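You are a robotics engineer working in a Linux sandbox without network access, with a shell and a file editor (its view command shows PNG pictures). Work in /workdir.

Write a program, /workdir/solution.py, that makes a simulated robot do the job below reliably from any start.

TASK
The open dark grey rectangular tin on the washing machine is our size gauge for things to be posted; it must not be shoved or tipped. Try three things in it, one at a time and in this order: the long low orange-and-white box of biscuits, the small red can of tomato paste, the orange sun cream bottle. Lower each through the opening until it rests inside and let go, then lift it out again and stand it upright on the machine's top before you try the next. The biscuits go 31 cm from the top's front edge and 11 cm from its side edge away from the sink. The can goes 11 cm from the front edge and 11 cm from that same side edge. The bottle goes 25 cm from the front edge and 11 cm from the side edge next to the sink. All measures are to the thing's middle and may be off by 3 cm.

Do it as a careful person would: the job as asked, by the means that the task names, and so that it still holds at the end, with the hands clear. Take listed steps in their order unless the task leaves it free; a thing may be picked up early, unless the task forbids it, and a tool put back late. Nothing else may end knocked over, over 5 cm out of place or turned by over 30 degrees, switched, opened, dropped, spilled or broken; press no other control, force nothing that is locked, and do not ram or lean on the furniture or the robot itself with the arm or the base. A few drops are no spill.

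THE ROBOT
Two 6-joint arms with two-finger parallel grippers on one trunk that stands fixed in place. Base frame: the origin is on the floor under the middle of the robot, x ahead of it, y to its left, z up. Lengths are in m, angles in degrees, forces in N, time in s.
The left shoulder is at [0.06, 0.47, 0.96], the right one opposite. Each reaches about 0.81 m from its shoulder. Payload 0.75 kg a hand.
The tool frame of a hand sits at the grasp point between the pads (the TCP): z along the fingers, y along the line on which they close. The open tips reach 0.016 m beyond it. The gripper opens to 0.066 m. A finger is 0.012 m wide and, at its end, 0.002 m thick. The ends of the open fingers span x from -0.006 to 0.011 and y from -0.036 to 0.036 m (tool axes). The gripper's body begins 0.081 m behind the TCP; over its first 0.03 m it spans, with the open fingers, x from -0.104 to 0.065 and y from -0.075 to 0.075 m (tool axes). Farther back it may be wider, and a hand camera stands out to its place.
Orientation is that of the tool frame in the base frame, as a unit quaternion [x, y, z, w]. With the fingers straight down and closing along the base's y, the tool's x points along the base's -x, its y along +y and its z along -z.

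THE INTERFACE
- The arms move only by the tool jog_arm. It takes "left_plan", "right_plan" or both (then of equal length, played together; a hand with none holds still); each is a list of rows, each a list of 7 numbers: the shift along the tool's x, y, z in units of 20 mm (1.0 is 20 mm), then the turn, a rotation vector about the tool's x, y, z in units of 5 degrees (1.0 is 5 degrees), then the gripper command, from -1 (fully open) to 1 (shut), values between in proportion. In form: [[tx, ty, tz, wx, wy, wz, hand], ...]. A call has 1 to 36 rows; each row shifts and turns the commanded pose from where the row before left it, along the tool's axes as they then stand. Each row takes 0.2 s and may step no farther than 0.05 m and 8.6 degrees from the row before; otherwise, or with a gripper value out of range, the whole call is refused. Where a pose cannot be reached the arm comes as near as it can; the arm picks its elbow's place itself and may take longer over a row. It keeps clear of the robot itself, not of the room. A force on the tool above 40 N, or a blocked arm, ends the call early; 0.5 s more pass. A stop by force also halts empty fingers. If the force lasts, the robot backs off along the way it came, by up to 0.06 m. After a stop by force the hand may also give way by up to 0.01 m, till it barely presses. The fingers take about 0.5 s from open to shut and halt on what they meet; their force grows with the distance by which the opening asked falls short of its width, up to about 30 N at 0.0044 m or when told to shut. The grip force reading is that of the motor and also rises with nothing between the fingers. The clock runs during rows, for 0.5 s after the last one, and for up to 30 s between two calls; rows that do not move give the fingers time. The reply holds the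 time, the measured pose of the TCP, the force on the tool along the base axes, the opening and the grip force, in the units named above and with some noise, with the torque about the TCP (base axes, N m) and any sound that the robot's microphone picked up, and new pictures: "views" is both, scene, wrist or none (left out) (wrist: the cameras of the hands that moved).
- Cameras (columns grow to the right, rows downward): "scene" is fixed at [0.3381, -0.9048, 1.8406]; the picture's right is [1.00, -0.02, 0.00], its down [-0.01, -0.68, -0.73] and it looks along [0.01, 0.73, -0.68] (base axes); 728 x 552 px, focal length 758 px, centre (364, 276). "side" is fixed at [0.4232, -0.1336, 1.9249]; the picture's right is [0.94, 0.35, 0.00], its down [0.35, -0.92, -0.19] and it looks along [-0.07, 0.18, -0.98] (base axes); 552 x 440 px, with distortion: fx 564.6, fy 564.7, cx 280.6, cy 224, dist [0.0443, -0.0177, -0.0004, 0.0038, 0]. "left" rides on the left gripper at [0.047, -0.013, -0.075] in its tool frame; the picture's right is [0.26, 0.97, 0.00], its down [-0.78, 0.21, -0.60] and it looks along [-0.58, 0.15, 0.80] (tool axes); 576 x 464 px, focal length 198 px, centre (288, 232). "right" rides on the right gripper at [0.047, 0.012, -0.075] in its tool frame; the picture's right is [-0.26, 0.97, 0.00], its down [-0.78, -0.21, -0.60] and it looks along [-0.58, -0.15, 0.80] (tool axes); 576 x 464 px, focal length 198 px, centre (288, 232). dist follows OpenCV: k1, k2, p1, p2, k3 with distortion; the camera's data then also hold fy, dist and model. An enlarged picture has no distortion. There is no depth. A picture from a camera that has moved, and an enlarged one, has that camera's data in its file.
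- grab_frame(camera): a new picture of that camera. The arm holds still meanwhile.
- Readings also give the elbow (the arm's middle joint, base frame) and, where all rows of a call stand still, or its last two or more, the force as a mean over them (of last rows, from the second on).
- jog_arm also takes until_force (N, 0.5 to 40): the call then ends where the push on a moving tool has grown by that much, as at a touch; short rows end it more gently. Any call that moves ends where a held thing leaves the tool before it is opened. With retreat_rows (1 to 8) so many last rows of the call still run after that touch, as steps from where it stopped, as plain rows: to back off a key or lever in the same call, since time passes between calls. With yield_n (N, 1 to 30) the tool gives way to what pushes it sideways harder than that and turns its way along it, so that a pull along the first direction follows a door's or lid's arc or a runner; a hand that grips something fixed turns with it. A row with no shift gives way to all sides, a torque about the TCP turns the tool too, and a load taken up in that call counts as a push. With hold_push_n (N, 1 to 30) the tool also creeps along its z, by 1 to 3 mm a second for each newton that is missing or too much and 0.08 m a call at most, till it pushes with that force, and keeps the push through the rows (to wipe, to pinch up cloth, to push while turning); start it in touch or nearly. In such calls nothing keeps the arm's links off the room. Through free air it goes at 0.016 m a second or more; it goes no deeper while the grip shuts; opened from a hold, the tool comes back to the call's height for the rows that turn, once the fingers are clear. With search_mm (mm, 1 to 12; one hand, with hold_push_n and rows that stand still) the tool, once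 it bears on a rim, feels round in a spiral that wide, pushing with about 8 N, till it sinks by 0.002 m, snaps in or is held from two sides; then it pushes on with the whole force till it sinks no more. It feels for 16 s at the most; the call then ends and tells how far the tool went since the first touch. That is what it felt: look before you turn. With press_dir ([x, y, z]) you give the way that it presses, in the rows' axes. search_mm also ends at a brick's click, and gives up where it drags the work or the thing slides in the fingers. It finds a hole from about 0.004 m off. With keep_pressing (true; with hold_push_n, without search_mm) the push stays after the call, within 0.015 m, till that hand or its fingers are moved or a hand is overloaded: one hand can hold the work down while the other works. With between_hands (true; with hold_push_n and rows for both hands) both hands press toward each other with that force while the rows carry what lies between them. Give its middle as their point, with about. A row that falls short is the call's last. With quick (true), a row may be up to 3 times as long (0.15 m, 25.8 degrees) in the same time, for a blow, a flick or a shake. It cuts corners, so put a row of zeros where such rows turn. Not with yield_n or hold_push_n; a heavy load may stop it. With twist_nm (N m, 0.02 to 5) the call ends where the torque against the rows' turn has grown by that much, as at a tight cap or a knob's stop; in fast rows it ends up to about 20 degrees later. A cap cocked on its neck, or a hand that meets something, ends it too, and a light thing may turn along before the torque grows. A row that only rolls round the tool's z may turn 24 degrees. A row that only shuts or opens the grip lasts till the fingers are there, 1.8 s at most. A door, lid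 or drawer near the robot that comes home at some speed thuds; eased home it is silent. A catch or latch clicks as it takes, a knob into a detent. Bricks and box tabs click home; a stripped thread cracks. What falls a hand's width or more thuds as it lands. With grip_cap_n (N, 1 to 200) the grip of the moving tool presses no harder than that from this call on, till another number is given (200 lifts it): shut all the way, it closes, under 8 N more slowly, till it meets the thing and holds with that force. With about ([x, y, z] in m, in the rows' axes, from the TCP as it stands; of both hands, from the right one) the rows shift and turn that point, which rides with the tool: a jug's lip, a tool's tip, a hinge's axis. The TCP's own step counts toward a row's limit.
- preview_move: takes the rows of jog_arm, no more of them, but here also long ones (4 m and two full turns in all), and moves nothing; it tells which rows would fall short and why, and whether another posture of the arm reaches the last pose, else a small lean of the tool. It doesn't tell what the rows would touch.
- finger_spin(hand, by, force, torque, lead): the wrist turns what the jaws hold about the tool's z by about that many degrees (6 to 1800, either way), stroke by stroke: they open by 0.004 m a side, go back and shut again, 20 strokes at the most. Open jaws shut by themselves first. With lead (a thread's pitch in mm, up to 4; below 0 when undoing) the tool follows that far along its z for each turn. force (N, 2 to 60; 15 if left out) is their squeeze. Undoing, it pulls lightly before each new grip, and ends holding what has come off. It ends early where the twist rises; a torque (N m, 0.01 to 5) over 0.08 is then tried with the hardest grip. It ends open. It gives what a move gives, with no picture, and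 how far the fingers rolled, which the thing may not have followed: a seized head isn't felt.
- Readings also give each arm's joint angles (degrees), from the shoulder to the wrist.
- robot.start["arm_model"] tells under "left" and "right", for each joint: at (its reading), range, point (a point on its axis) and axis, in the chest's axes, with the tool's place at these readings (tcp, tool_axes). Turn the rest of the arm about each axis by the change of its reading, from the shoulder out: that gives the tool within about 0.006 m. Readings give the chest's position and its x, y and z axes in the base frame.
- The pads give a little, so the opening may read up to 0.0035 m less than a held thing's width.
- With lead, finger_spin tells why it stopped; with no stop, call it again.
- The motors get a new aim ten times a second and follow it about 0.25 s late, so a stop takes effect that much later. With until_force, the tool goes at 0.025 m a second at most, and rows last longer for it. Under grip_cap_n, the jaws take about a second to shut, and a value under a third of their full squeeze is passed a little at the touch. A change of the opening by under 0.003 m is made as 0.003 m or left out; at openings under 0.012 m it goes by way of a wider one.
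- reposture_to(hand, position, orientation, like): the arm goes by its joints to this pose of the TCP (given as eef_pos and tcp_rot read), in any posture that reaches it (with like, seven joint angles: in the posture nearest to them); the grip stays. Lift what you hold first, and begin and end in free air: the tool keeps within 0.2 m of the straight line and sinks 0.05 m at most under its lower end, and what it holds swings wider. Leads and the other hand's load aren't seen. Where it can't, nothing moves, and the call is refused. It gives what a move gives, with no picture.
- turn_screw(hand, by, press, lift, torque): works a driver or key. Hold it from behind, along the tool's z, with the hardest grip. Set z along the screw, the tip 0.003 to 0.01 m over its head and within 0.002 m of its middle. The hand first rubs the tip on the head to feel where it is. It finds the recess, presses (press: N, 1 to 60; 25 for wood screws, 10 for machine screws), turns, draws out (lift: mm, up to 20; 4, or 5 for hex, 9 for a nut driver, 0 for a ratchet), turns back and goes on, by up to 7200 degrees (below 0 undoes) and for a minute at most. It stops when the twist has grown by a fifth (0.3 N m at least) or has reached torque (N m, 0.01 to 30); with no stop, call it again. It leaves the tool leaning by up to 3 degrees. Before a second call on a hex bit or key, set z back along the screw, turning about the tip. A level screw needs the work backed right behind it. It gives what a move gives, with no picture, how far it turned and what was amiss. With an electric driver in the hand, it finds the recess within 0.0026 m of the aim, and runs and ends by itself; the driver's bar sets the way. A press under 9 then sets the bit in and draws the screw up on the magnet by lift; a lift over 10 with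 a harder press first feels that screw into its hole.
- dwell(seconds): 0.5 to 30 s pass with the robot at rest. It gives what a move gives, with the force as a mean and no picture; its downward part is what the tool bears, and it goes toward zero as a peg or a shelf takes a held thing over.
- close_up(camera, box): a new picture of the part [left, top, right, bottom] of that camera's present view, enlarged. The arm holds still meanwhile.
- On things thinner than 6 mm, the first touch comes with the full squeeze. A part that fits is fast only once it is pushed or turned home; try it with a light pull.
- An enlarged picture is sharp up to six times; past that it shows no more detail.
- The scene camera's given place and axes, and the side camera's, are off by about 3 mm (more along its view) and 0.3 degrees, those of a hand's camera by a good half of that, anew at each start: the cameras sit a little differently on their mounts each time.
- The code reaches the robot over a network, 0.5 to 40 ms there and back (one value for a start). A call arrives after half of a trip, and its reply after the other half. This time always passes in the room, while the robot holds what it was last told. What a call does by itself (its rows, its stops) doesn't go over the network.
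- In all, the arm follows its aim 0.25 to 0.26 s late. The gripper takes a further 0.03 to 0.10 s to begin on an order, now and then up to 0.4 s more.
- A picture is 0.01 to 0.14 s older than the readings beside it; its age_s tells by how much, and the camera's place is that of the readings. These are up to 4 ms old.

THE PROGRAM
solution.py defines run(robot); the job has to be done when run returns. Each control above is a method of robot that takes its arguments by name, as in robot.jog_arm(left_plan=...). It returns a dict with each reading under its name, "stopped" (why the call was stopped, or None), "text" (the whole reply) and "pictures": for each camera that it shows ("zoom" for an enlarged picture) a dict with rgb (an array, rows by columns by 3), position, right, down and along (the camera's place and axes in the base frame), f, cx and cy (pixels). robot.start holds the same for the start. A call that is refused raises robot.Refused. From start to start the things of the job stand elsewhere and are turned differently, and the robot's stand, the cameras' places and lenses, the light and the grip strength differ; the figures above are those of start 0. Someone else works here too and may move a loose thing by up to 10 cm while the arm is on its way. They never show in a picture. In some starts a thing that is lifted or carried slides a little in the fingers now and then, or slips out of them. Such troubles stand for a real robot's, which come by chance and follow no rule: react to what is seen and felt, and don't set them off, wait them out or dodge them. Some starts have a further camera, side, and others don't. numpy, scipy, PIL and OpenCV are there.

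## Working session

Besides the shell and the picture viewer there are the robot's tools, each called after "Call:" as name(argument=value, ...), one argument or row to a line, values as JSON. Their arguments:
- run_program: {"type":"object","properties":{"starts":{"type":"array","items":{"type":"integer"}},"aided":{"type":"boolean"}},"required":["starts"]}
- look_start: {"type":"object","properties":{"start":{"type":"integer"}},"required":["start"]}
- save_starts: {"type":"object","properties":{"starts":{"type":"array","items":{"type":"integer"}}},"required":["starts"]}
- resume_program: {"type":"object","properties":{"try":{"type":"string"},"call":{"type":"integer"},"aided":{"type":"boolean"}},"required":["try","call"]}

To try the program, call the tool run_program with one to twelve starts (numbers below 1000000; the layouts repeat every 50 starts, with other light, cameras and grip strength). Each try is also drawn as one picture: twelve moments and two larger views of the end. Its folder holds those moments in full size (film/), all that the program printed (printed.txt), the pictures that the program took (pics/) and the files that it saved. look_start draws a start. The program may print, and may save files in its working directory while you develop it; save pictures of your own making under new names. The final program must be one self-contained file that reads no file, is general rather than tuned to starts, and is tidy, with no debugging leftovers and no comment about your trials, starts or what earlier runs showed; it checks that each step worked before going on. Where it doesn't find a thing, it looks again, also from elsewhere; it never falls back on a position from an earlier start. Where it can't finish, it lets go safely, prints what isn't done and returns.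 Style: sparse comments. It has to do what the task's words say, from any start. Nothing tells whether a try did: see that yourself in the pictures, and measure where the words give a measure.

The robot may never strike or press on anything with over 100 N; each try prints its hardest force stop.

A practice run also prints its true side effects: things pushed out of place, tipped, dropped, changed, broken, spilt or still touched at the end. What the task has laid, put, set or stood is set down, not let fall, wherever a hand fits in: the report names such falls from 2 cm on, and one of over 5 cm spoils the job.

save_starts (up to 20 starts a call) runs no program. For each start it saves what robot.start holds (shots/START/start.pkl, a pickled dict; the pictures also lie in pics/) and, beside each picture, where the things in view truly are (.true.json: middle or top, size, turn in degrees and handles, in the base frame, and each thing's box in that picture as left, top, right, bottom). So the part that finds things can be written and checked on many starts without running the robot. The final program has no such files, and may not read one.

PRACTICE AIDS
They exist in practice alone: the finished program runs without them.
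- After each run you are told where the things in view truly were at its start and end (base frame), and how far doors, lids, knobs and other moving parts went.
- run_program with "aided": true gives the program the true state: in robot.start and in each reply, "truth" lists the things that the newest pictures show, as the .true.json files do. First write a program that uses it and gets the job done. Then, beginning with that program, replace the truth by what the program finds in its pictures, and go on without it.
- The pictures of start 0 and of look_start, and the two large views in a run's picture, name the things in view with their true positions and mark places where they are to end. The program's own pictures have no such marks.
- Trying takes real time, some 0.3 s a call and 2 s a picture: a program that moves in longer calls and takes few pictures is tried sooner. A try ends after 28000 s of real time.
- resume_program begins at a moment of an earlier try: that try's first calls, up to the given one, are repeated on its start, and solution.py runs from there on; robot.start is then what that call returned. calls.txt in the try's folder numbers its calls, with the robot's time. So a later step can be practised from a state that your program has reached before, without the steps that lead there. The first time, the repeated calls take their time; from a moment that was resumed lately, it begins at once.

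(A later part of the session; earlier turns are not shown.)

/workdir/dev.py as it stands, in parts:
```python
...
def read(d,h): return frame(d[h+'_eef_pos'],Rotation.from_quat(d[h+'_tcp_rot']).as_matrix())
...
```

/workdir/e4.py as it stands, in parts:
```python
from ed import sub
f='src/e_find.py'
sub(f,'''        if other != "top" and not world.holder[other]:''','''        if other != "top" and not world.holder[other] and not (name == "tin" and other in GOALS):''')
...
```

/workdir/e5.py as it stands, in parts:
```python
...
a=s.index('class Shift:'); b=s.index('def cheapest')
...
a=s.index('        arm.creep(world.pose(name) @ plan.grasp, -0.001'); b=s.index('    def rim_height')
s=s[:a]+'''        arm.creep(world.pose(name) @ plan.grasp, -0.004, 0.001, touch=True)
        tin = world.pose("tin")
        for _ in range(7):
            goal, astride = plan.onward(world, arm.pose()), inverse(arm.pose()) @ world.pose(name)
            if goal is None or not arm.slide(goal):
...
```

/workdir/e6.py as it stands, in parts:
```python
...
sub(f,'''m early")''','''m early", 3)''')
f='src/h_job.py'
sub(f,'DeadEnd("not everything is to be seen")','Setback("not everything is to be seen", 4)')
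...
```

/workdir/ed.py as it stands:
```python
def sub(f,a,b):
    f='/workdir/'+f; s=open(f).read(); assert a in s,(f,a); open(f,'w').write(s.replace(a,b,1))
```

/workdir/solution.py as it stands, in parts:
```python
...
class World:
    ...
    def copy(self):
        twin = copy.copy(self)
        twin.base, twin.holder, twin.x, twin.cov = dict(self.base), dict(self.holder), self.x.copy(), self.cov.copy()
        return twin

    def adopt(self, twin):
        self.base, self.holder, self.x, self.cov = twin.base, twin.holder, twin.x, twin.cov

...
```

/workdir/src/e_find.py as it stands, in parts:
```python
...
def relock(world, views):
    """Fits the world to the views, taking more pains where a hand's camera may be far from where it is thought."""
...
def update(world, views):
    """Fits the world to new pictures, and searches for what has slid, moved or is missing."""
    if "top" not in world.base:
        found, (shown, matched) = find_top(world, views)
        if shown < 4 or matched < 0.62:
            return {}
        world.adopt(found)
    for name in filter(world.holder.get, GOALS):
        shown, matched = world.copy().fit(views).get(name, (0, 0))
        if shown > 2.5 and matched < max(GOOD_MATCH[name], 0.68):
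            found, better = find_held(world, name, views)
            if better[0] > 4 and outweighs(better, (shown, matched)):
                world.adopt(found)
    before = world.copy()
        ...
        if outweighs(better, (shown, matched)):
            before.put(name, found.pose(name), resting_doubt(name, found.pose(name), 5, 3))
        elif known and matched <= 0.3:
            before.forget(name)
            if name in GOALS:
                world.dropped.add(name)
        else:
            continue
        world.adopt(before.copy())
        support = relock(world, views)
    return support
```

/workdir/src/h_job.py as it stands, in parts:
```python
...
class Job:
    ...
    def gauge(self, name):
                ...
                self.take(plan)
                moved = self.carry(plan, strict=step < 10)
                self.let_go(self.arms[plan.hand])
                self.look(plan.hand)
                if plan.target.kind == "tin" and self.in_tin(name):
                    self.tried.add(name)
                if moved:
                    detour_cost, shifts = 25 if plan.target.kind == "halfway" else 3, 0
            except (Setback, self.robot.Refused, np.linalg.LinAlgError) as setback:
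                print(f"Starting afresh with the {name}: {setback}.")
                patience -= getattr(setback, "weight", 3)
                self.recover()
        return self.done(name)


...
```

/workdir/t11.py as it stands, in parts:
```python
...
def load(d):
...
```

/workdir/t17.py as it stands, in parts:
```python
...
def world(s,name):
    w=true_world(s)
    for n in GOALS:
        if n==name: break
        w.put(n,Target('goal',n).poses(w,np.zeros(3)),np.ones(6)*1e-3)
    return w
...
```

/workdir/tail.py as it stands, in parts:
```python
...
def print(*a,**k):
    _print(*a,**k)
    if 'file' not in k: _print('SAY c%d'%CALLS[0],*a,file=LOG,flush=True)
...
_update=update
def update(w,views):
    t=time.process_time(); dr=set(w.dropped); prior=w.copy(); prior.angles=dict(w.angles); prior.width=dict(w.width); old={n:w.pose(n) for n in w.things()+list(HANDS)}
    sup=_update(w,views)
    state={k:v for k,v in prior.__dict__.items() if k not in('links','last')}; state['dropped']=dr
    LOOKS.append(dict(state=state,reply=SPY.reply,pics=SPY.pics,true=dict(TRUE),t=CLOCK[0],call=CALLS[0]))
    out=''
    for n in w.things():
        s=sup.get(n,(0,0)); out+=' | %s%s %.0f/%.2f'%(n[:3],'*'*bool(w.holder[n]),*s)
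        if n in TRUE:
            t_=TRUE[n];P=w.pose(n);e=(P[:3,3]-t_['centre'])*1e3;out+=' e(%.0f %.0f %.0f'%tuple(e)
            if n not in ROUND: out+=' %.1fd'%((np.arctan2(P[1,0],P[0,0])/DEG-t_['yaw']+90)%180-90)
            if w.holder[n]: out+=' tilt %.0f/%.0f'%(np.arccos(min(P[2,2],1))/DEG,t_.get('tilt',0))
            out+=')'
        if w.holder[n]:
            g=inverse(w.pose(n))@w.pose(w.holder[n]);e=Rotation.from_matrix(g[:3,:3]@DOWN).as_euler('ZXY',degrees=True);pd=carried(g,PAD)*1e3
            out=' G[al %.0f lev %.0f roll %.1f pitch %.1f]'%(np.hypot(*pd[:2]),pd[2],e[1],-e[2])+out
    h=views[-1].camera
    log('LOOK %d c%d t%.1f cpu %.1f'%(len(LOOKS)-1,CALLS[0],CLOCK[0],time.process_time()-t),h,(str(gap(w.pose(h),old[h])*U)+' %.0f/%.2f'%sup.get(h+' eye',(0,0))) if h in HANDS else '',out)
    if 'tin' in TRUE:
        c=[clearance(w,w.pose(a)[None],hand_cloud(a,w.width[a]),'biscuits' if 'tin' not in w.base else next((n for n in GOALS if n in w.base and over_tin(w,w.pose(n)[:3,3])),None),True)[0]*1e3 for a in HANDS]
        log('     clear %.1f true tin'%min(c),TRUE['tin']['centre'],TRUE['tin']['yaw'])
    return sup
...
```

View /workdir/v/a.png

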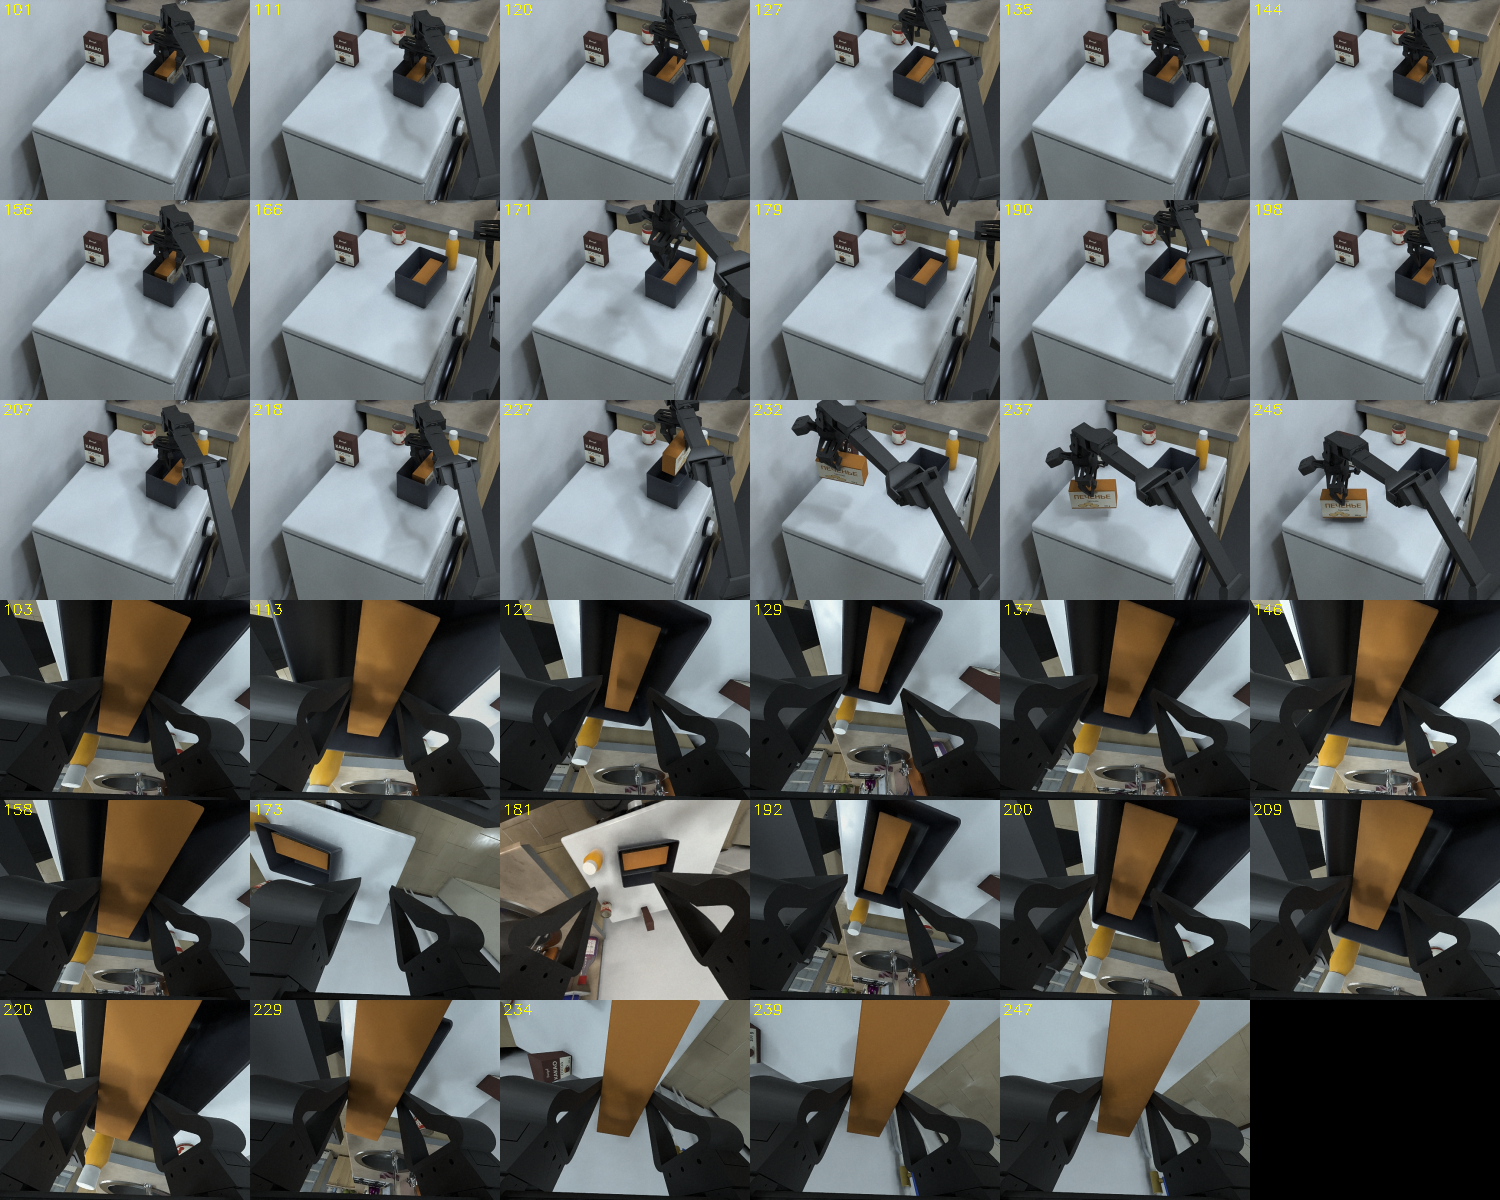

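```bash
cd /workdir && python3 - <<'EOF'
from ed import sub
sub('src/e_find.py','''matched < 0.62:
            return {}''','''matched < 0.62:
            return''')
sub('src/e_find.py','''        world.adopt(before.copy())
        support = relock(world, views)
    return support
''','''        world.adopt(before.copy())
        support = relock(world, views)
    return support  # DEV
''')
sub('tail.py','sup=_update(w,views)','sup=_update(w,views) or {}')
sub('src/h_job.py','np.linalg.LinAlgError) as setback','ValueError) as setback')
EOF
./mkfinal.sh; awk 'length>120' solution.py | wc -l; diff final_033.py solution.py; grep -n '#' solution.py | grep -v -- '-----' | cut -c1-170; python3 - <<'EOF'
import ast,re
s=open('/workdir/solution.py').read(); t=ast.parse(s)
names=[n.name for n in ast.walk(t) if isinstance(n,(ast.FunctionDef,ast.ClassDef))]+[x.id for n in t.body if isinstance(n,ast.Assign) for tt in n.targets for x in ast.walk(tt) if isinstance(x,ast.Name)]
print('unused:',[n for n in set(names) if len(re.findall(r'\b%s\b'%n,s))<2])
EOF
cp solution.py final_034.py; md5sum solution.py
```

```text
final ok
0
802c802
<             return {}
---
>             return
832d831
<     return support
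1605c1604
<             except (Setback, self.robot.Refused, np.linalg.LinAlgError) as setback:
---
>             except (Setback, self.robot.Refused, ValueError) as setback:
12:HALF = {  # half sizes; every thing's frame is at its middle
19:GOALS = {  # in the order of the job; x and y from the middle of the top, whose side at +y is away from the sink
27:PAD = np.array([0.0025, 0, 0.01])  # where the fingers touch, in tool axes
248:# A finger's sections: z, least and greatest x, and how far its two faces lie beyond half the opening.
274:# For each paint: the colour channel, its sign, and ramps for the step across an edge and for the level inside.
380:WORTH = np.array([0.35, 1, 1, 1, 1, 2])  # how much an edge of each paint says about a thing being there
409:            # The joints' zero errors are large, but they nearly cancel at the fingertips.
441:        if name in ROUND:  # its own x is counted the way that the fingers point
758:    return option, (shown, matched - 0.05 * leaning)  # a leaning pose has more freedom to fit by chance
836:REACH = 0.594  # from the shoulder to the wrist, with the hand just above the top
838:PLAY = 0.008  # how much wider than a thing the fingers stand around it
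840:GRIP_LEVELS = {"biscuits": (0.015, 0.0245), "can": (0.012, 0.022), "bottle": (0.008, 0.026)}  # above the middle
841:CAP_WIDTH, CAP_LEVELS = 0.03, (0.06, 0.067)  # of the bottle
842:AWKWARD, HOPELESS = 35, 150  # the cost of a plan that is tight, and of one that would run into something
990:        if self.target.kind == "laid":  # the slanting grasp by which it is to be stood up afterwards
1113:SAG = 0.025  # how far a rising arm may stay below its aim
1114:SLACK = np.array([0, 1.5, 0.7, 0, 0, 0]) * DEG  # how far an aim moves before the joint follows it
1115:GIVE = np.array([0, 0.006, 0.003])  # how far the first three joints yield, in radians per N m
1118:# With the elbow bent less than this, the friction of shoulder and elbow reads as up to 40 N, and stops the arm,
1119:# whenever the upper arm rises as the elbow bends, or sinks as it straightens.
1324:NECK = {"biscuits": 0, "can": 0, "bottle": 0.039}  # how far a narrow top stands above the body
1325:AHEAD = frame((0.5, 0, TOP_Z))  # the area to search while the top isn't found
unused: []
7814cdd9f8b1150f560f1e9ffd7231ab  solution.py
```

Call:
run_program(
  starts=[40,41,42,43,44,45,46,47,48,49],
)

```text
start 40: the program ran to its end; ended at 506 s after 500 calls; force stops 1, the hardest at 40 N; side effects: none; picture: runs/034_start40/film.png
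truly, at the start (base frame, m): box of biscuits middle [0.51, 0.206, 0.857], turned -90.0 degrees; dark box top [0.332, 0.045, 0.824], turned -77.0 degrees; washer top top [0.504, 0.074, 0.82], turned -180.0 degrees; tin middle [0.486, -0.086, 0.855], turned 125.0 degrees; sun cream bottle middle [0.287, -0.104, 0.895], turned -153.0 degrees; biscuit tin middle [0.332, 0.045, 0.87], turned -77.0 degrees; washing machine start key middle [0.258, -0.13, 0.695], slid to -0.0 (shut 0.0, open 0.003); washing machine cold wash key middle [0.258, -0.058, 0.695], slid to -0.0 (shut 0.0, open 0.003); washing machine programme dial middle [0.248, 0.059, 0.724], turned to 0.0 degrees (shut 0.0, open 315.0); washing machine power key middle [0.258, -0.166, 0.695], slid to -0.0 (shut 0.0, open 0.003); washing machine soap drawer middle [0.323, 0.252, 0.714], slid to 0.0 (shut 0.0, open 0.15)
truly, at the end (base frame, m): box of biscuits middle [0.574, 0.253, 0.857], turned 167.0 degrees; dark box top [0.333, 0.044, 0.824], turned -77.0 degrees; washer top top [0.504, 0.074, 0.82], turned -180.0 degrees; tin middle [0.375, 0.257, 0.855], turned 32.0 degrees; sun cream bottle middle [0.512, -0.104, 0.895], turned -168.0 degrees; biscuit tin middle [0.333, 0.044, 0.87], turned -77.0 degrees
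truly, parts that move: washing machine start key slides from 0 (shut) to 3 (open) mm: -0 at the start, -0 to -0 on the way, -0 at the end; washing machine cold wash key slides from 0 (shut) to 3 (open) mm: -0 at the start, -0 to -0 on the way, -0 at the end; washing machine programme dial turns from 0 (shut) to 315 (open) degrees: 0 at the start, 0 to 0 on the way, 0 at the end; washing machine power key slides from 0 (shut) to 3 (open) mm: -0 at the start, -0 to -0 on the way, -0 at the end; washing machine soap drawer slides from 0 (shut) to 150 (open) mm: 0 at the start, 0 to 0 on the way, 0 at the end; washing machine no-spin key slides from 0 (shut) to 3 (open) mm: -0 at the start, -0 to -0 on the way, -0 at the end; drinking water tap lever turns from 0 (shut) to 80 (open) degrees: 0 at the start, 0 to 0 on the way, 0 at the end; washer water valve turns from 0 (shut) to 90 (open) degrees: 90 at the start, 90 to 90 on the way, 90 at the end
All three were tried in the tin and stand at their places.

start 41: the program ran to its end; ended at 599 s after 641 calls; force stops 2, the hardest at 40 N; side effects: none; picture: runs/034_start41/film.png
truly, at the start (base frame, m): box of biscuits middle [0.468, 0.222, 0.857], turned -90.0 degrees; dark box top [0.451, -0.023, 0.824], turned -149.0 degrees; washer top top [0.504, 0.024, 0.82], turned 180.0 degrees; tin middle [0.521, -0.234, 0.855], turned -97.0 degrees; sun cream bottle middle [0.32, -0.239, 0.895], turned -2.0 degrees; biscuit tin middle [0.451, -0.023, 0.87], turned -149.0 degrees; washing machine programme dial middle [0.248, 0.009, 0.724], turned to 0.0 degrees (shut 0.0, open 315.0); washing machine cold wash key middle [0.258, -0.108, 0.695], slid to -0.0 (shut 0.0, open 0.003);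 washing machine no-spin key middle [0.258, -0.144, 0.695], slid to -0.0 (shut 0.0, open 0.003); washing machine start key middle [0.258, -0.18, 0.695], slid to -0.0 (shut 0.0, open 0.003); washing machine power key middle [0.258, -0.216, 0.695], slid to -0.0 (shut 0.0, open 0.003); washing machine soap drawer middle [0.323, 0.202, 0.714], slid to 0.0 (shut 0.0, open 0.15); box of cocoa middle [0.641, 0.02, 0.877], turned 180.0 degrees
truly, at the end (base frame, m): box of biscuits middle [0.574, 0.21, 0.857], turned -32.0 degrees; dark box top [0.451, -0.023, 0.824], turned -149.0 degrees; washer top top [0.504, 0.024, 0.82], turned 180.0 degrees; tin middle [0.375, 0.208, 0.855], turned 120.0 degrees; sun cream bottle middle [0.514, -0.155, 0.895], turned -66.0 degrees
truly, parts that move: washing machine programme dial turns from 0 (shut) to 315 (open) degrees: 0 at the start, 0 to 0 on the way, 0 at the end; washing machine cold wash key slides from 0 (shut) to 3 (open) mm: -0 at the start, -0 to -0 on the way, -0 at the end; washing machine no-spin key slides from 0 (shut) to 3 (open) mm: -0 at the start, -0 to -0 on the way, -0 at the end; washing machine start key slides from 0 (shut) to 3 (open) mm: -0 at the start, -0 to -0 on the way, -0 at the end; washing machine power key slides from 0 (shut) to 3 (open) mm: -0 at the start, -0 to -0 on the way, -0 at the end; washing machine soap drawer slides from 0 (shut) to 150 (open) mm: 0 at the start, 0 to 0 on the way, 0 at the end; washer water valve turns from 0 (shut) to 90 (open) degrees: 90 at the start, 90 to 90 on the way, 90 at the end; drinking water tap lever turns from 0 (shut) to 80 (open) degrees: 0 at the start, 0 to 0 on the way, 0 at the end
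Starting afresh with the biscuits: things stand otherwise than planned for.
All three were tried in the tin and stand at their places.

start 42: the program ran to its end; ended at 467 s after 504 calls; force stops 0; side effects: none; picture: runs/034_start42/film.png
truly, at the start (base frame, m): box of biscuits middle [0.359, 0.257, 0.857], turned -90.0 degrees; dark box top [0.341, 0.016, 0.824], turned -26.0 degrees; washer top top [0.504, 0.074, 0.82], turned 180.0 degrees; tin middle [0.521, -0.092, 0.855], turned 149.0 degrees; sun cream bottle middle [0.306, -0.161, 0.895], turned -158.0 degrees; biscuit tin middle [0.341, 0.016, 0.87], turned -26.0 degrees; washing machine programme dial middle [0.248, 0.059, 0.724], turned to 0.0 degrees (shut 0.0, open 315.0); washing machine power key middle [0.258, -0.166, 0.695], slid to -0.0 (shut 0.0, open 0.003); washing machine soap drawer middle [0.323, 0.252, 0.714], slid to 0.0 (shut 0.0, open 0.15)
truly, at the end (base frame, m): box of biscuits middle [0.575, 0.251, 0.857], turned 0.0 degrees; dark box top [0.341, 0.016, 0.824], turned -26.0 degrees; washer top top [0.504, 0.074, 0.82], turned 180.0 degrees; tin middle [0.376, 0.254, 0.855], turned -110.0 degrees; sun cream bottle middle [0.511, -0.111, 0.895], turned 159.0 degrees; biscuit tin middle [0.341, 0.016, 0.87], turned -26.0 degrees
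truly, parts that move: washing machine programme dial turns from 0 (shut) to 315 (open) degrees: 0 at the start, 0 to 0 on the way, 0 at the end; washing machine power key slides from 0 (shut) to 3 (open) mm: -0 at the start, -0 to -0 on the way, -0 at the end; washing machine soap drawer slides from 0 (shut) to 150 (open) mm: 0 at the start, 0 to 0 on the way, 0 at the end; washer water valve turns from 0 (shut) to 90 (open) degrees: 90 at the start, 90 to 90 on the way, 90 at the end; drinking water tap lever turns from 0 (shut) to 80 (open) degrees: 0 at the start, 0 to 0 on the way, 0 at the end
All three were tried in the tin and stand at their places.

start 43: the program ran to its end; ended at 563 s after 591 calls; force stops 4, the hardest at 40 N; side effects: none; picture: runs/034_start43/film.png
truly, at the start (base frame, m): box of biscuits middle [0.416, 0.238, 0.857], turned -90.0 degrees; dark box top [0.462, 0.069, 0.824], turned 177.0 degrees; washer top top [0.554, 0.125, 0.82], turned -180.0 degrees; tin middle [0.584, -0.142, 0.855], turned 93.0 degrees; sun cream bottle middle [0.395, -0.122, 0.895], turned 33.0 degrees; biscuit tin middle [0.462, 0.069, 0.87], turned 177.0 degrees; washing machine programme dial middle [0.298, 0.11, 0.724], turned to 0.0 degrees (shut 0.0, open 315.0); washing machine no-spin key middle [0.308, -0.043, 0.695], slid to -0.0 (shut 0.0, open 0.003); washing machine start key middle [0.308, -0.079, 0.695], slid to -0.0 (shut 0.0, open 0.003); washing machine cold wash key middle [0.308, -0.007, 0.695], slid to -0.0 (shut 0.0, open 0.003); washing machine power key middle [0.308, -0.115, 0.695], slid to -0.0 (shut 0.0, open 0.003); washing machine soap drawer middle [0.373, 0.302, 0.714], slid to 0.0 (shut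 0.0, open 0.15)
truly, at the end (base frame, m): box of biscuits middle [0.625, 0.302, 0.857], turned 40.0 degrees; dark box top [0.462, 0.069, 0.824], turned 177.0 degrees; washer top top [0.554, 0.125, 0.82], turned -180.0 degrees; tin middle [0.425, 0.305, 0.855], turned -158.0 degrees; sun cream bottle middle [0.558, -0.06, 0.895], turned 10.0 degrees
truly, parts that move: washing machine programme dial turns from 0 (shut) to 315 (open) degrees: 0 at the start, 0 to 0 on the way, 0 at the end; washing machine no-spin key slides from 0 (shut) to 3 (open) mm: -0 at the start, -0 to -0 on the way, -0 at the end; washing machine start key slides from 0 (shut) to 3 (open) mm: -0 at the start, -0 to -0 on the way, -0 at the end; washing machine cold wash key slides from 0 (shut) to 3 (open) mm: -0 at the start, -0 to -0 on the way, -0 at the end; washing machine power key slides from 0 (shut) to 3 (open) mm: -0 at the start, -0 to -0 on the way, -0 at the end; washing machine soap drawer slides from 0 (shut) to 150 (open) mm: 0 at the start, 0 to 0 on the way, 0 at the end; drinking water tap lever turns from 0 (shut) to 80 (open) degrees: 0 at the start, 0 to 0 on the way, 0 at the end; washer water valve turns from 0 (shut) to 90 (open) degrees: 90 at the start, 90 to 90 on the way, 90 at the end
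All three were tried in the tin and stand at their places.

start 44: the program ran to its end; ended at 493 s after 504 calls; force stops 3, the hardest at 40 N; side effects: none; picture: runs/034_start44/film.png
truly, at the start (base frame, m): box of biscuits middle [0.482, 0.244, 0.857], turned -90.0 degrees; dark box top [0.443, 0.058, 0.824], turned -37.0 degrees; washer top top [0.554, 0.074, 0.82], turned 180.0 degrees; tin middle [0.518, -0.14, 0.855], turned 67.0 degrees; sun cream bottle middle [0.37, -0.14, 0.895], turned -97.0 degrees; biscuit tin middle [0.443, 0.058, 0.87], turned -37.0 degrees; washing machine programme dial middle [0.298, 0.059, 0.724], turned to 0.0 degrees (shut 0.0, open 315.0); washing machine no-spin key middle [0.308, -0.094, 0.695], slid to -0.0 (shut 0.0, open 0.003); washing machine cold wash key middle [0.308, -0.058, 0.695], slid to -0.0 (shut 0.0, open 0.003); washing machine start key middle [0.308, -0.13, 0.695], slid to -0.0 (shut 0.0, open 0.003); washing machine power key middle [0.308, -0.166, 0.695], slid to -0.0 (shut 0.0, open 0.003); washing machine soap drawer middle [0.373, 0.252, 0.714], slid to 0.0 (shut 0.0, open 0.15)
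truly, at the end (base frame, m): box of biscuits middle [0.621, 0.253, 0.857], turned -51.0 degrees; dark box top [0.444, 0.057, 0.824], turned -37.0 degrees; washer top top [0.554, 0.074, 0.82], turned 180.0 degrees; tin middle [0.425, 0.254, 0.855], turned 103.0 degrees; sun cream bottle middle [0.565, -0.106, 0.895], turned -95.0 degrees
truly, parts that move: washing machine programme dial turns from 0 (shut) to 315 (open) degrees: 0 at the start, 0 to 0 on the way, 0 at the end; washing machine no-spin key slides from 0 (shut) to 3 (open) mm: -0 at the start, -0 to -0 on the way, -0 at the end; washing machine cold wash key slides from 0 (shut) to 3 (open) mm: -0 at the start, -0 to -0 on the way, -0 at the end; washing machine start key slides from 0 (shut) to 3 (open) mm: -0 at the start, -0 to -0 on the way, -0 at the end; washing machine power key slides from 0 (shut) to 3 (open) mm: -0 at the start, -0 to -0 on the way, -0 at the end; washing machine soap drawer slides from 0 (shut) to 150 (open) mm: 0 at the start, 0 to 0 on the way, 0 at the end; drinking water tap lever turns from 0 (shut) to 80 (open) degrees: 0 at the start, 0 to 0 on the way, 0 at the end
All three were tried in the tin and stand at their places.

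start 45: the program ran to its end; ended at 493 s after 517 calls; force stops 0; side effects: none; picture: runs/034_start45/film.png
truly, at the start (base frame, m): box of biscuits middle [0.545, 0.253, 0.857], turned -90.0 degrees; dark box top [0.377, 0.044, 0.824], turned 47.0 degrees; washer top top [0.504, 0.074, 0.82], turned -180.0 degrees; tin middle [0.516, -0.123, 0.855], turned -45.0 degrees; sun cream bottle middle [0.315, -0.157, 0.895], turned -59.0 degrees; biscuit tin middle [0.377, 0.044, 0.87], turned 47.0 degrees; washing machine soap drawer middle [0.323, 0.252, 0.714], slid to 0.0 (shut 0.0, open 0.15); washing machine programme dial middle [0.248, 0.059, 0.724], turned to 0.0 degrees (shut 0.0, open 315.0); washing machine cold wash key middle [0.258, -0.058, 0.695], slid to -0.0 (shut 0.0, open 0.003)
truly, at the end (base frame, m): box of biscuits middle [0.575, 0.26, 0.857], turned 9.0 degrees; dark box top [0.377, 0.044, 0.824], turned 47.0 degrees; washer top top [0.504, 0.074, 0.82], turned -180.0 degrees; tin middle [0.376, 0.256, 0.855], turned 72.0 degrees; sun cream bottle middle [0.511, -0.104, 0.895], turned -29.0 degrees; biscuit tin middle [0.377, 0.044, 0.87], turned 47.0 degrees
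truly, parts that move: washing machine soap drawer slides from 0 (shut) to 150 (open) mm: 0 at the start, 0 to 0 on the way, 0 at the end; washing machine programme dial turns from 0 (shut) to 315 (open) degrees: 0 at the start, 0 to 0 on the way, 0 at the end; washing machine cold wash key slides from 0 (shut) to 3 (open) mm: -0 at the start, -0 to -0 on the way, -0 at the end; drinking water tap lever turns from 0 (shut) to 80 (open) degrees: 0 at the start, 0 to 0 on the way, 0 at the end
All three were tried in the tin and stand at their places.

start 46: the program ran to its end; ended at 560 s after 575 calls; force stops 0; side effects: none; picture: runs/034_start46/film.png
truly, at the start (base frame, m): box of biscuits middle [0.456, 0.272, 0.857], turned -90.0 degrees; dark box top [0.462, 0.039, 0.824], turned -93.0 degrees; washer top top [0.504, 0.074, 0.82], turned 180.0 degrees; tin middle [0.508, -0.1, 0.855], turned -100.0 degrees; sun cream bottle middle [0.304, -0.162, 0.895], turned -155.0 degrees; biscuit tin middle [0.462, 0.039, 0.87], turned -93.0 degrees; washing machine programme dial middle [0.248, 0.059, 0.724], turned to 0.0 degrees (shut 0.0, open 315.0); washing machine cold wash key middle [0.258, -0.058, 0.695], slid to -0.0 (shut 0.0, open 0.003); washing machine power key middle [0.258, -0.166, 0.695], slid to -0.0 (shut 0.0, open 0.003); washing machine soap drawer middle [0.323, 0.252, 0.714], slid to 0.0 (shut 0.0, open 0.15); box of cocoa middle [0.64, 0.07, 0.877], turned 180.0 degrees
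truly, at the end (base frame, m): box of biscuits middle [0.57, 0.25, 0.857], turned -19.0 degrees; dark box top [0.462, 0.039, 0.824], turned -93.0 degrees; washer top top [0.504, 0.074, 0.82], turned 180.0 degrees; tin middle [0.372, 0.251, 0.855], turned -168.0 degrees; sun cream bottle middle [0.512, -0.109, 0.895], turned -123.0 degrees
truly, parts that move: washing machine programme dial turns from 0 (shut) to 315 (open) degrees: 0 at the start, 0 to 0 on the way, 0 at the end; washing machine cold wash key slides from 0 (shut) to 3 (open) mm: -0 at the start, -0 to -0 on the way, -0 at the end; washing machine power key slides from 0 (shut) to 3 (open) mm: -0 at the start, -0 to -0 on the way, -0 at the end; washing machine soap drawer slides from 0 (shut) to 150 (open) mm: 0 at the start, 0 to 0 on the way, 0 at the end; drinking water tap lever turns from 0 (shut) to 80 (open) degrees: 0 at the start, 0 to 0 on the way, 0 at the end; washer water valve turns from 0 (shut) to 90 (open) degrees: 90 at the start, 90 to 90 on the way, 90 at the end
All three were tried in the tin and stand at their places.

start 47: the program ran to its end; ended at 606 s after 696 calls; force stops 2, the hardest at 40 N; side effects: none; picture: runs/034_start47/film.png
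truly, at the start (base frame, m): box of biscuits middle [0.408, 0.265, 0.857], turned -90.0 degrees; dark box top [0.515, -0.048, 0.824], turned -10.0 degrees; washer top top [0.504, 0.024, 0.82], turned 180.0 degrees; tin middle [0.421, -0.2, 0.855], turned 173.0 degrees; sun cream bottle middle [0.318, -0.216, 0.895], turned 83.0 degrees; biscuit tin middle [0.515, -0.048, 0.87], turned -10.0 degrees; washing machine programme dial middle [0.248, 0.009, 0.724], turned to 0.0 degrees (shut 0.0, open 315.0); washing machine cold wash key middle [0.258, -0.108, 0.695], slid to -0.0 (shut 0.0, open 0.003); washing machine no-spin key middle [0.258, -0.144, 0.695], slid to -0.0 (shut 0.0, open 0.003); washing machine start key middle [0.258, -0.18, 0.695], slid to -0.0 (shut 0.0, open 0.003); washing machine soap drawer middle [0.323, 0.202, 0.714], slid to 0.0 (shut 0.0, open 0.15); washing machine power key middle [0.258, -0.216, 0.695], slid to -0.0 (shut 0.0, open 0.003)
truly, at the end (base frame, m): box of biscuits middle [0.575, 0.206, 0.857], turned -25.0 degrees; dark box top [0.515, -0.049, 0.824], turned -10.0 degrees; washer top top [0.504, 0.024, 0.82], turned 180.0 degrees; tin middle [0.376, 0.203, 0.855], turned -76.0 degrees; sun cream bottle middle [0.515, -0.154, 0.895], turned 155.0 degrees
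truly, parts that move: washing machine programme dial turns from 0 (shut) to 315 (open) degrees: 0 at the start, 0 to 0 on the way, 0 at the end; washing machine cold wash key slides from 0 (shut) to 3 (open) mm: -0 at the start, -0 to -0 on the way, -0 at the end; washing machine no-spin key slides from 0 (shut) to 3 (open) mm: -0 at the start, -0 to -0 on the way, -0 at the end; washing machine start key slides from 0 (shut) to 3 (open) mm: -0 at the start, -0 to -0 on the way, -0 at the end; washing machine soap drawer slides from 0 (shut) to 150 (open) mm: 0 at the start, 0 to 0 on the way, 0 at the end; washing machine power key slides from 0 (shut) to 3 (open) mm: -0 at the start, -0 to -0 on the way, -0 at the end; drinking water tap lever turns from 0 (shut) to 80 (open) degrees: 0 at the start, 0 to 0 on the way, 0 at the end; washer water valve turns from 0 (shut) to 90 (open) degrees: 90 at the start, 90 to 90 on the way, 90 at the end
All three were tried in the tin and stand at their places.

start 48: the program ran to its end; ended at 564 s after 576 calls; force stops 7, the hardest at 40 N; side effects: none; picture: runs/034_start48/film.png
truly, at the start (base frame, m): box of biscuits middle [0.417, 0.293, 0.857], turned -90.0 degrees; dark box top [0.56, 0.038, 0.824], turned 149.0 degrees; washer top top [0.554, 0.074, 0.82], turned 180.0 degrees; tin middle [0.527, -0.103, 0.855], turned -82.0 degrees; sun cream bottle middle [0.392, -0.144, 0.895], turned 138.0 degrees; biscuit tin middle [0.56, 0.038, 0.87], turned 149.0 degrees; washing machine programme dial middle [0.298, 0.059, 0.724], turned to 0.0 degrees (shut 0.0, open 315.0); washing machine soap drawer middle [0.373, 0.252, 0.714], slid to 0.0 (shut 0.0, open 0.15); washing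 machine no-spin key middle [0.308, -0.094, 0.695], slid to -0.0 (shut 0.0, open 0.003); washing machine start key middle [0.308, -0.13, 0.695], slid to -0.0 (shut 0.0, open 0.003); washing machine cold wash key middle [0.308, -0.058, 0.695], slid to -0.0 (shut 0.0, open 0.003); washing machine power key middle [0.308, -0.166, 0.695], slid to -0.0 (shut 0.0, open 0.003)
truly, at the end (base frame, m): box of biscuits middle [0.624, 0.254, 0.857], turned -24.0 degrees; dark box top [0.56, 0.038, 0.824], turned 149.0 degrees; washer top top [0.554, 0.074, 0.82], turned 180.0 degrees; tin middle [0.425, 0.254, 0.855], turned -31.0 degrees; sun cream bottle middle [0.564, -0.104, 0.895], turned 143.0 degrees
truly, parts that move: washing machine programme dial turns from 0 (shut) to 315 (open) degrees: 0 at the start, 0 to 0 on the way, 0 at the end; washing machine soap drawer slides from 0 (shut) to 150 (open) mm: 0 at the start, 0 to 0 on the way, 0 at the end; washing machine no-spin key slides from 0 (shut) to 3 (open) mm: -0 at the start, -0 to -0 on the way, -0 at the end; washing machine start key slides from 0 (shut) to 3 (open) mm: -0 at the start, -0 to -0 on the way, -0 at the end; washing machine cold wash key slides from 0 (shut) to 3 (open) mm: -0 at the start, -0 to -0 on the way, -0 at the end; washing machine power key slides from 0 (shut) to 3 (open) mm: -0 at the start, -0 to -0 on the way, -0 at the end; drinking water tap lever turns from 0 (shut) to 80 (open) degrees: 0 at the start, 0 to 0 on the way, 0 at the end; washer water valve turns from 0 (shut) to 90 (open) degrees: 90 at the start, 90 to 90 on the way, 90 at the end
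All three were tried in the tin and stand at their places.

start 49: the program ran to its end; ended at 471 s after 506 calls; force stops 0; side effects: none; picture: runs/034_start49/film.png
truly, at the start (base frame, m): box of biscuits middle [0.47, 0.244, 0.857], turned -90.0 degrees; dark box top [0.473, 0.031, 0.824], turned 8.0 degrees; washer top top [0.504, 0.074, 0.82], turned -180.0 degrees; tin middle [0.315, -0.073, 0.855], turned -178.0 degrees; sun cream bottle middle [0.337, -0.178, 0.895], turned -41.0 degrees; biscuit tin middle [0.473, 0.031, 0.87], turned 8.0 degrees; washing machine soap drawer middle [0.323, 0.252, 0.714], slid to 0.0 (shut 0.0, open 0.15); washing machine programme dial middle [0.248, 0.059, 0.724], turned to 0.0 degrees (shut 0.0, open 315.0); washing machine no-spin key middle [0.258, -0.094, 0.695], slid to -0.0 (shut 0.0, open 0.003); washing machine cold wash key middle [0.258, -0.058, 0.695], slid to -0.0 (shut 0.0, open 0.003); washing machine start key middle [0.258, -0.13, 0.695], slid to -0.0 (shut 0.0, open 0.003); washing machine power key middle [0.258, -0.166, 0.695], slid to -0.0 (shut 0.0, open 0.003)
truly, at the end (base frame, m): box of biscuits middle [0.577, 0.258, 0.857], turned -24.0 degrees; dark box top [0.473, 0.031, 0.824], turned 8.0 degrees; washer top top [0.504, 0.074, 0.82], turned -180.0 degrees; tin middle [0.376, 0.254, 0.855], turned -169.0 degrees; sun cream bottle middle [0.516, -0.103, 0.895], turned 62.0 degrees
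truly, parts that move: washing machine soap drawer slides from 0 (shut) to 150 (open) mm: 0 at the start, 0 to 0 on the way, 0 at the end; washing machine programme dial turns from 0 (shut) to 315 (open) degrees: 0 at the start, 0 to 0 on the way, 0 at the end; washing machine no-spin key slides from 0 (shut) to 3 (open) mm: -0 at the start, -0 to -0 on the way, -0 at the end; washing machine cold wash key slides from 0 (shut) to 3 (open) mm: -0 at the start, -0 to -0 on the way, -0 at the end; washing machine start key slides from 0 (shut) to 3 (open) mm: -0 at the start, -0 to -0 on the way, -0 at the end; washing machine power key slides from 0 (shut) to 3 (open) mm: -0 at the start, -0 to -0 on the way, -0 at the end; washer water valve turns from 0 (shut) to 90 (open) degrees: 90 at the start, 90 to 90 on the way, 90 at the end; drinking water tap lever turns from 0 (shut) to 80 (open) degrees: 0 at the start, 0 to 0 on the way, 0 at the end
All three were tried in the tin and stand at their places.
```

```bash
cd /workdir && cat > ver.py <<'EOF'
import numpy as np,glob,json,cv2
D={40:((.504,.074),(.574,.253),(.375,.257),(.512,-.104),(.332,.045),(.333,.044)),
41:((.504,.024),(.574,.21),(.375,.208),(.514,-.155),(.451,-.023),(.451,-.023)),
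42:((.504,.074),(.575,.251),(.376,.254),(.511,-.111),(.341,.016),(.341,.016)),
43:((.554,.125),(.625,.302),(.425,.305),(.558,-.06),(.462,.069),(.462,.069)),
44:((.554,.074),(.621,.253),(.425,.254),(.565,-.106),(.443,.058),(.444,.057)),
45:((.504,.074),(.575,.26),(.376,.256),(.511,-.104),(.377,.044),(.377,.044)),
46:((.504,.074),(.57,.25),(.372,.251),(.512,-.109),(.462,.039),(.462,.039)),
47:((.504,.024),(.575,.206),(.376,.203),(.515,-.154),(.515,-.048),(.515,-.049)),
48:((.554,.074),(.624,.254),(.425,.254),(.564,-.104),(.56,.038),(.56,.038)),
49:((.504,.074),(.577,.258),(.376,.254),(.516,-.103),(.473,.031),(.473,.031))}
G=np.array([(.31-.2435,.18),(.11-.2435,.18),(.25-.2435,-.18)]); ims=[]
for s,v in D.items():
    v=np.array(v); print(s,'off mm',np.round(np.linalg.norm(v[1:4]-v[0]-G,axis=1)*1e3),'tin',round(np.linalg.norm(v[4]-v[5])*1e3,1),end=' ')
    L=[]
    for f in sorted(glob.glob(f'runs/034_start{s}/pics/*t.png')):
        j=json.load(open(f[:-4]+'.json')); sg=1 if 'left' in f else -1
        Cb=np.column_stack([j[k] for k in('right','down','along')]); Ct=np.array([[.26*sg,.97,0],[-.78,.21*sg,-.6],[-.58,.15*sg,.8]]).T
        p=np.array(j['position'])-Cb@Ct.T@np.array([.047,-.013*sg,-.075]); L.append((f,p))
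    low=[k for k in range(1,len(L)-1) if np.linalg.norm(L[k][1][:2]-v[4])<.06 and L[k][1][2]<.945 and L[k][1][2]<min(L[k-1][1][2],L[k+1][1][2])]
    print('dips',len(low))
    row=[cv2.resize(cv2.imread(L[k+1][0]),(250,200),interpolation=cv2.INTER_AREA) for k in low[::2]][:3]
    row=[(255*(r/255.)**.7).astype(np.uint8) for r in row]; cv2.putText(row[0],str(s),(2,16),0,.6,(0,255,255),2); ims+=row+[row[0]*0]*(3-len(row))
cv2.imwrite('v/a.png',np.vstack([np.hstack(ims[i:i+6]) for i in range(0,30,6)]))
EOF
python3 ver.py; cmp solution.py runs/034_start49/solution.py && echo same as run; cat runs/034_*/printed.txt | sort | uniq -c
```

```text
40 off mm [4. 5. 3.] tin 1.4 dips 6
41 off mm [7. 6. 4.] tin 0.0 dips 6
42 off mm [5. 6. 5.] tin 0.0 dips 6
43 off mm [5. 4. 6.] tin 0.0 dips 7
44 off mm [1. 4. 4.] tin 1.4 dips 6
45 off mm [7. 6. 2.] tin 0.0 dips 6
46 off mm [4. 3. 3.] tin 0.0 dips 6
47 off mm [5. 6. 5.] tin 1.0 dips 6
48 off mm [3. 4. 4.] tin 0.0 dips 6
49 off mm [8. 6. 6.] tin 0.0 dips 6
same as run
     10 All three were tried in the tin and stand at their places.
      1 Starting afresh with the biscuits: things stand otherwise than planned for.
```

View /workdir/v/a.png

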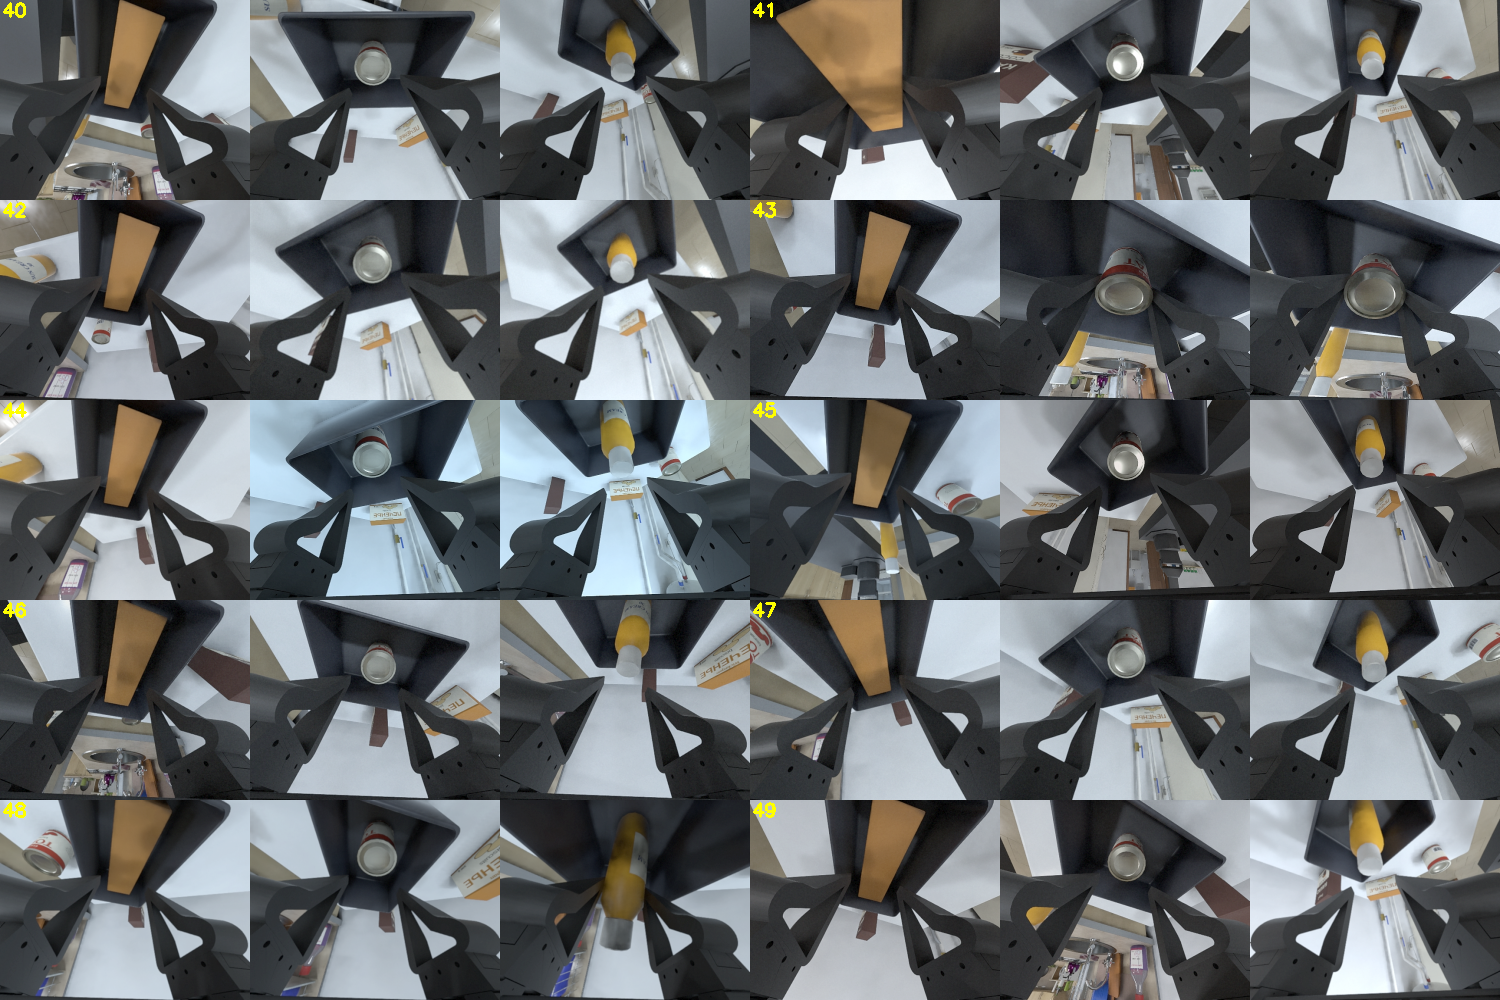

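View /workdir/runs/034_start41/film.png

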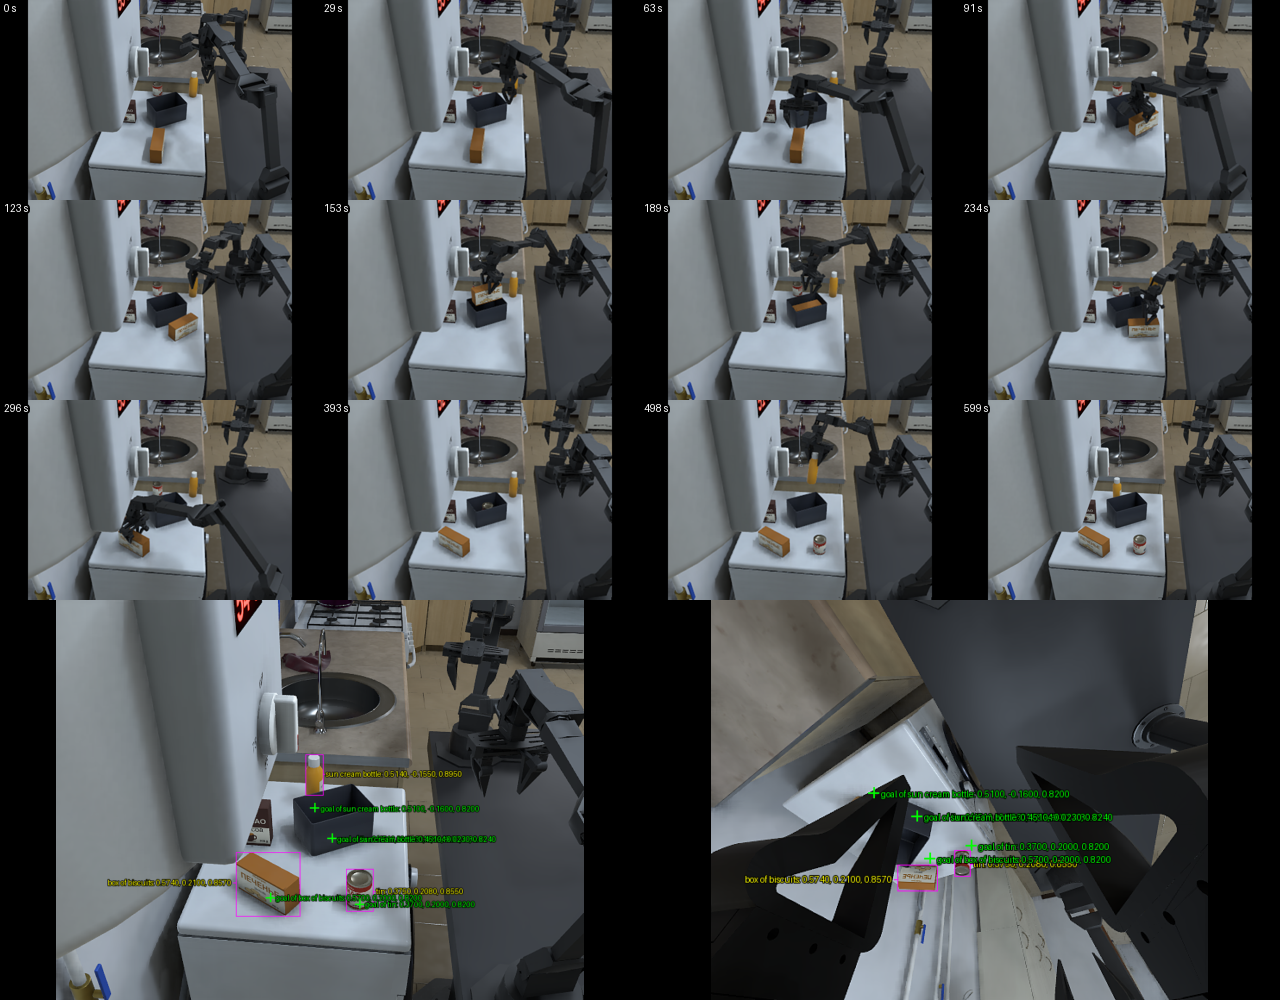

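```bash
cd /workdir && cat > ver2.py <<'EOF'
import numpy as np,glob,json,cv2
ims=[]
for s,tin in((43,(.462,.069)),(48,(.56,.038))):
    fs=sorted(glob.glob(f'runs/034_start{s}/pics/*t.png')); L=[]
    for f in fs[len(fs)*2//5 if s==43 else len(fs)*7//10:]:
        j=json.load(open(f[:-4]+'.json')); sg=1 if 'left' in f else -1
        Cb=np.column_stack([j[k] for k in('right','down','along')]); Ct=np.array([[.26*sg,.97,0],[-.78,.21*sg,-.6],[-.58,.15*sg,.8]]).T
        p=np.array(j['position'])-Cb@Ct.T@np.array([.047,-.013*sg,-.075])
        if np.linalg.norm(p[:2]-tin)<.09:
            im=(255*(cv2.resize(cv2.imread(f),(150,120),interpolation=cv2.INTER_AREA)/255.)**.7).astype(np.uint8); cv2.putText(im,'%d:%s'%(s,f.split('/')[-1][:3]),(2,12),0,.4,(0,255,255),1); ims.append(im)
    while len(ims)%10: ims.append(ims[0]*0)
cv2.imwrite('v/a.png',np.vstack([np.hstack(ims[i:i+10]) for i in range(0,len(ims),10)]))
EOF
python3 ver2.py; md5sum solution.py final_034.py
```

```text
7814cdd9f8b1150f560f1e9ffd7231ab  solution.py
7814cdd9f8b1150f560f1e9ffd7231ab  final_034.py
```

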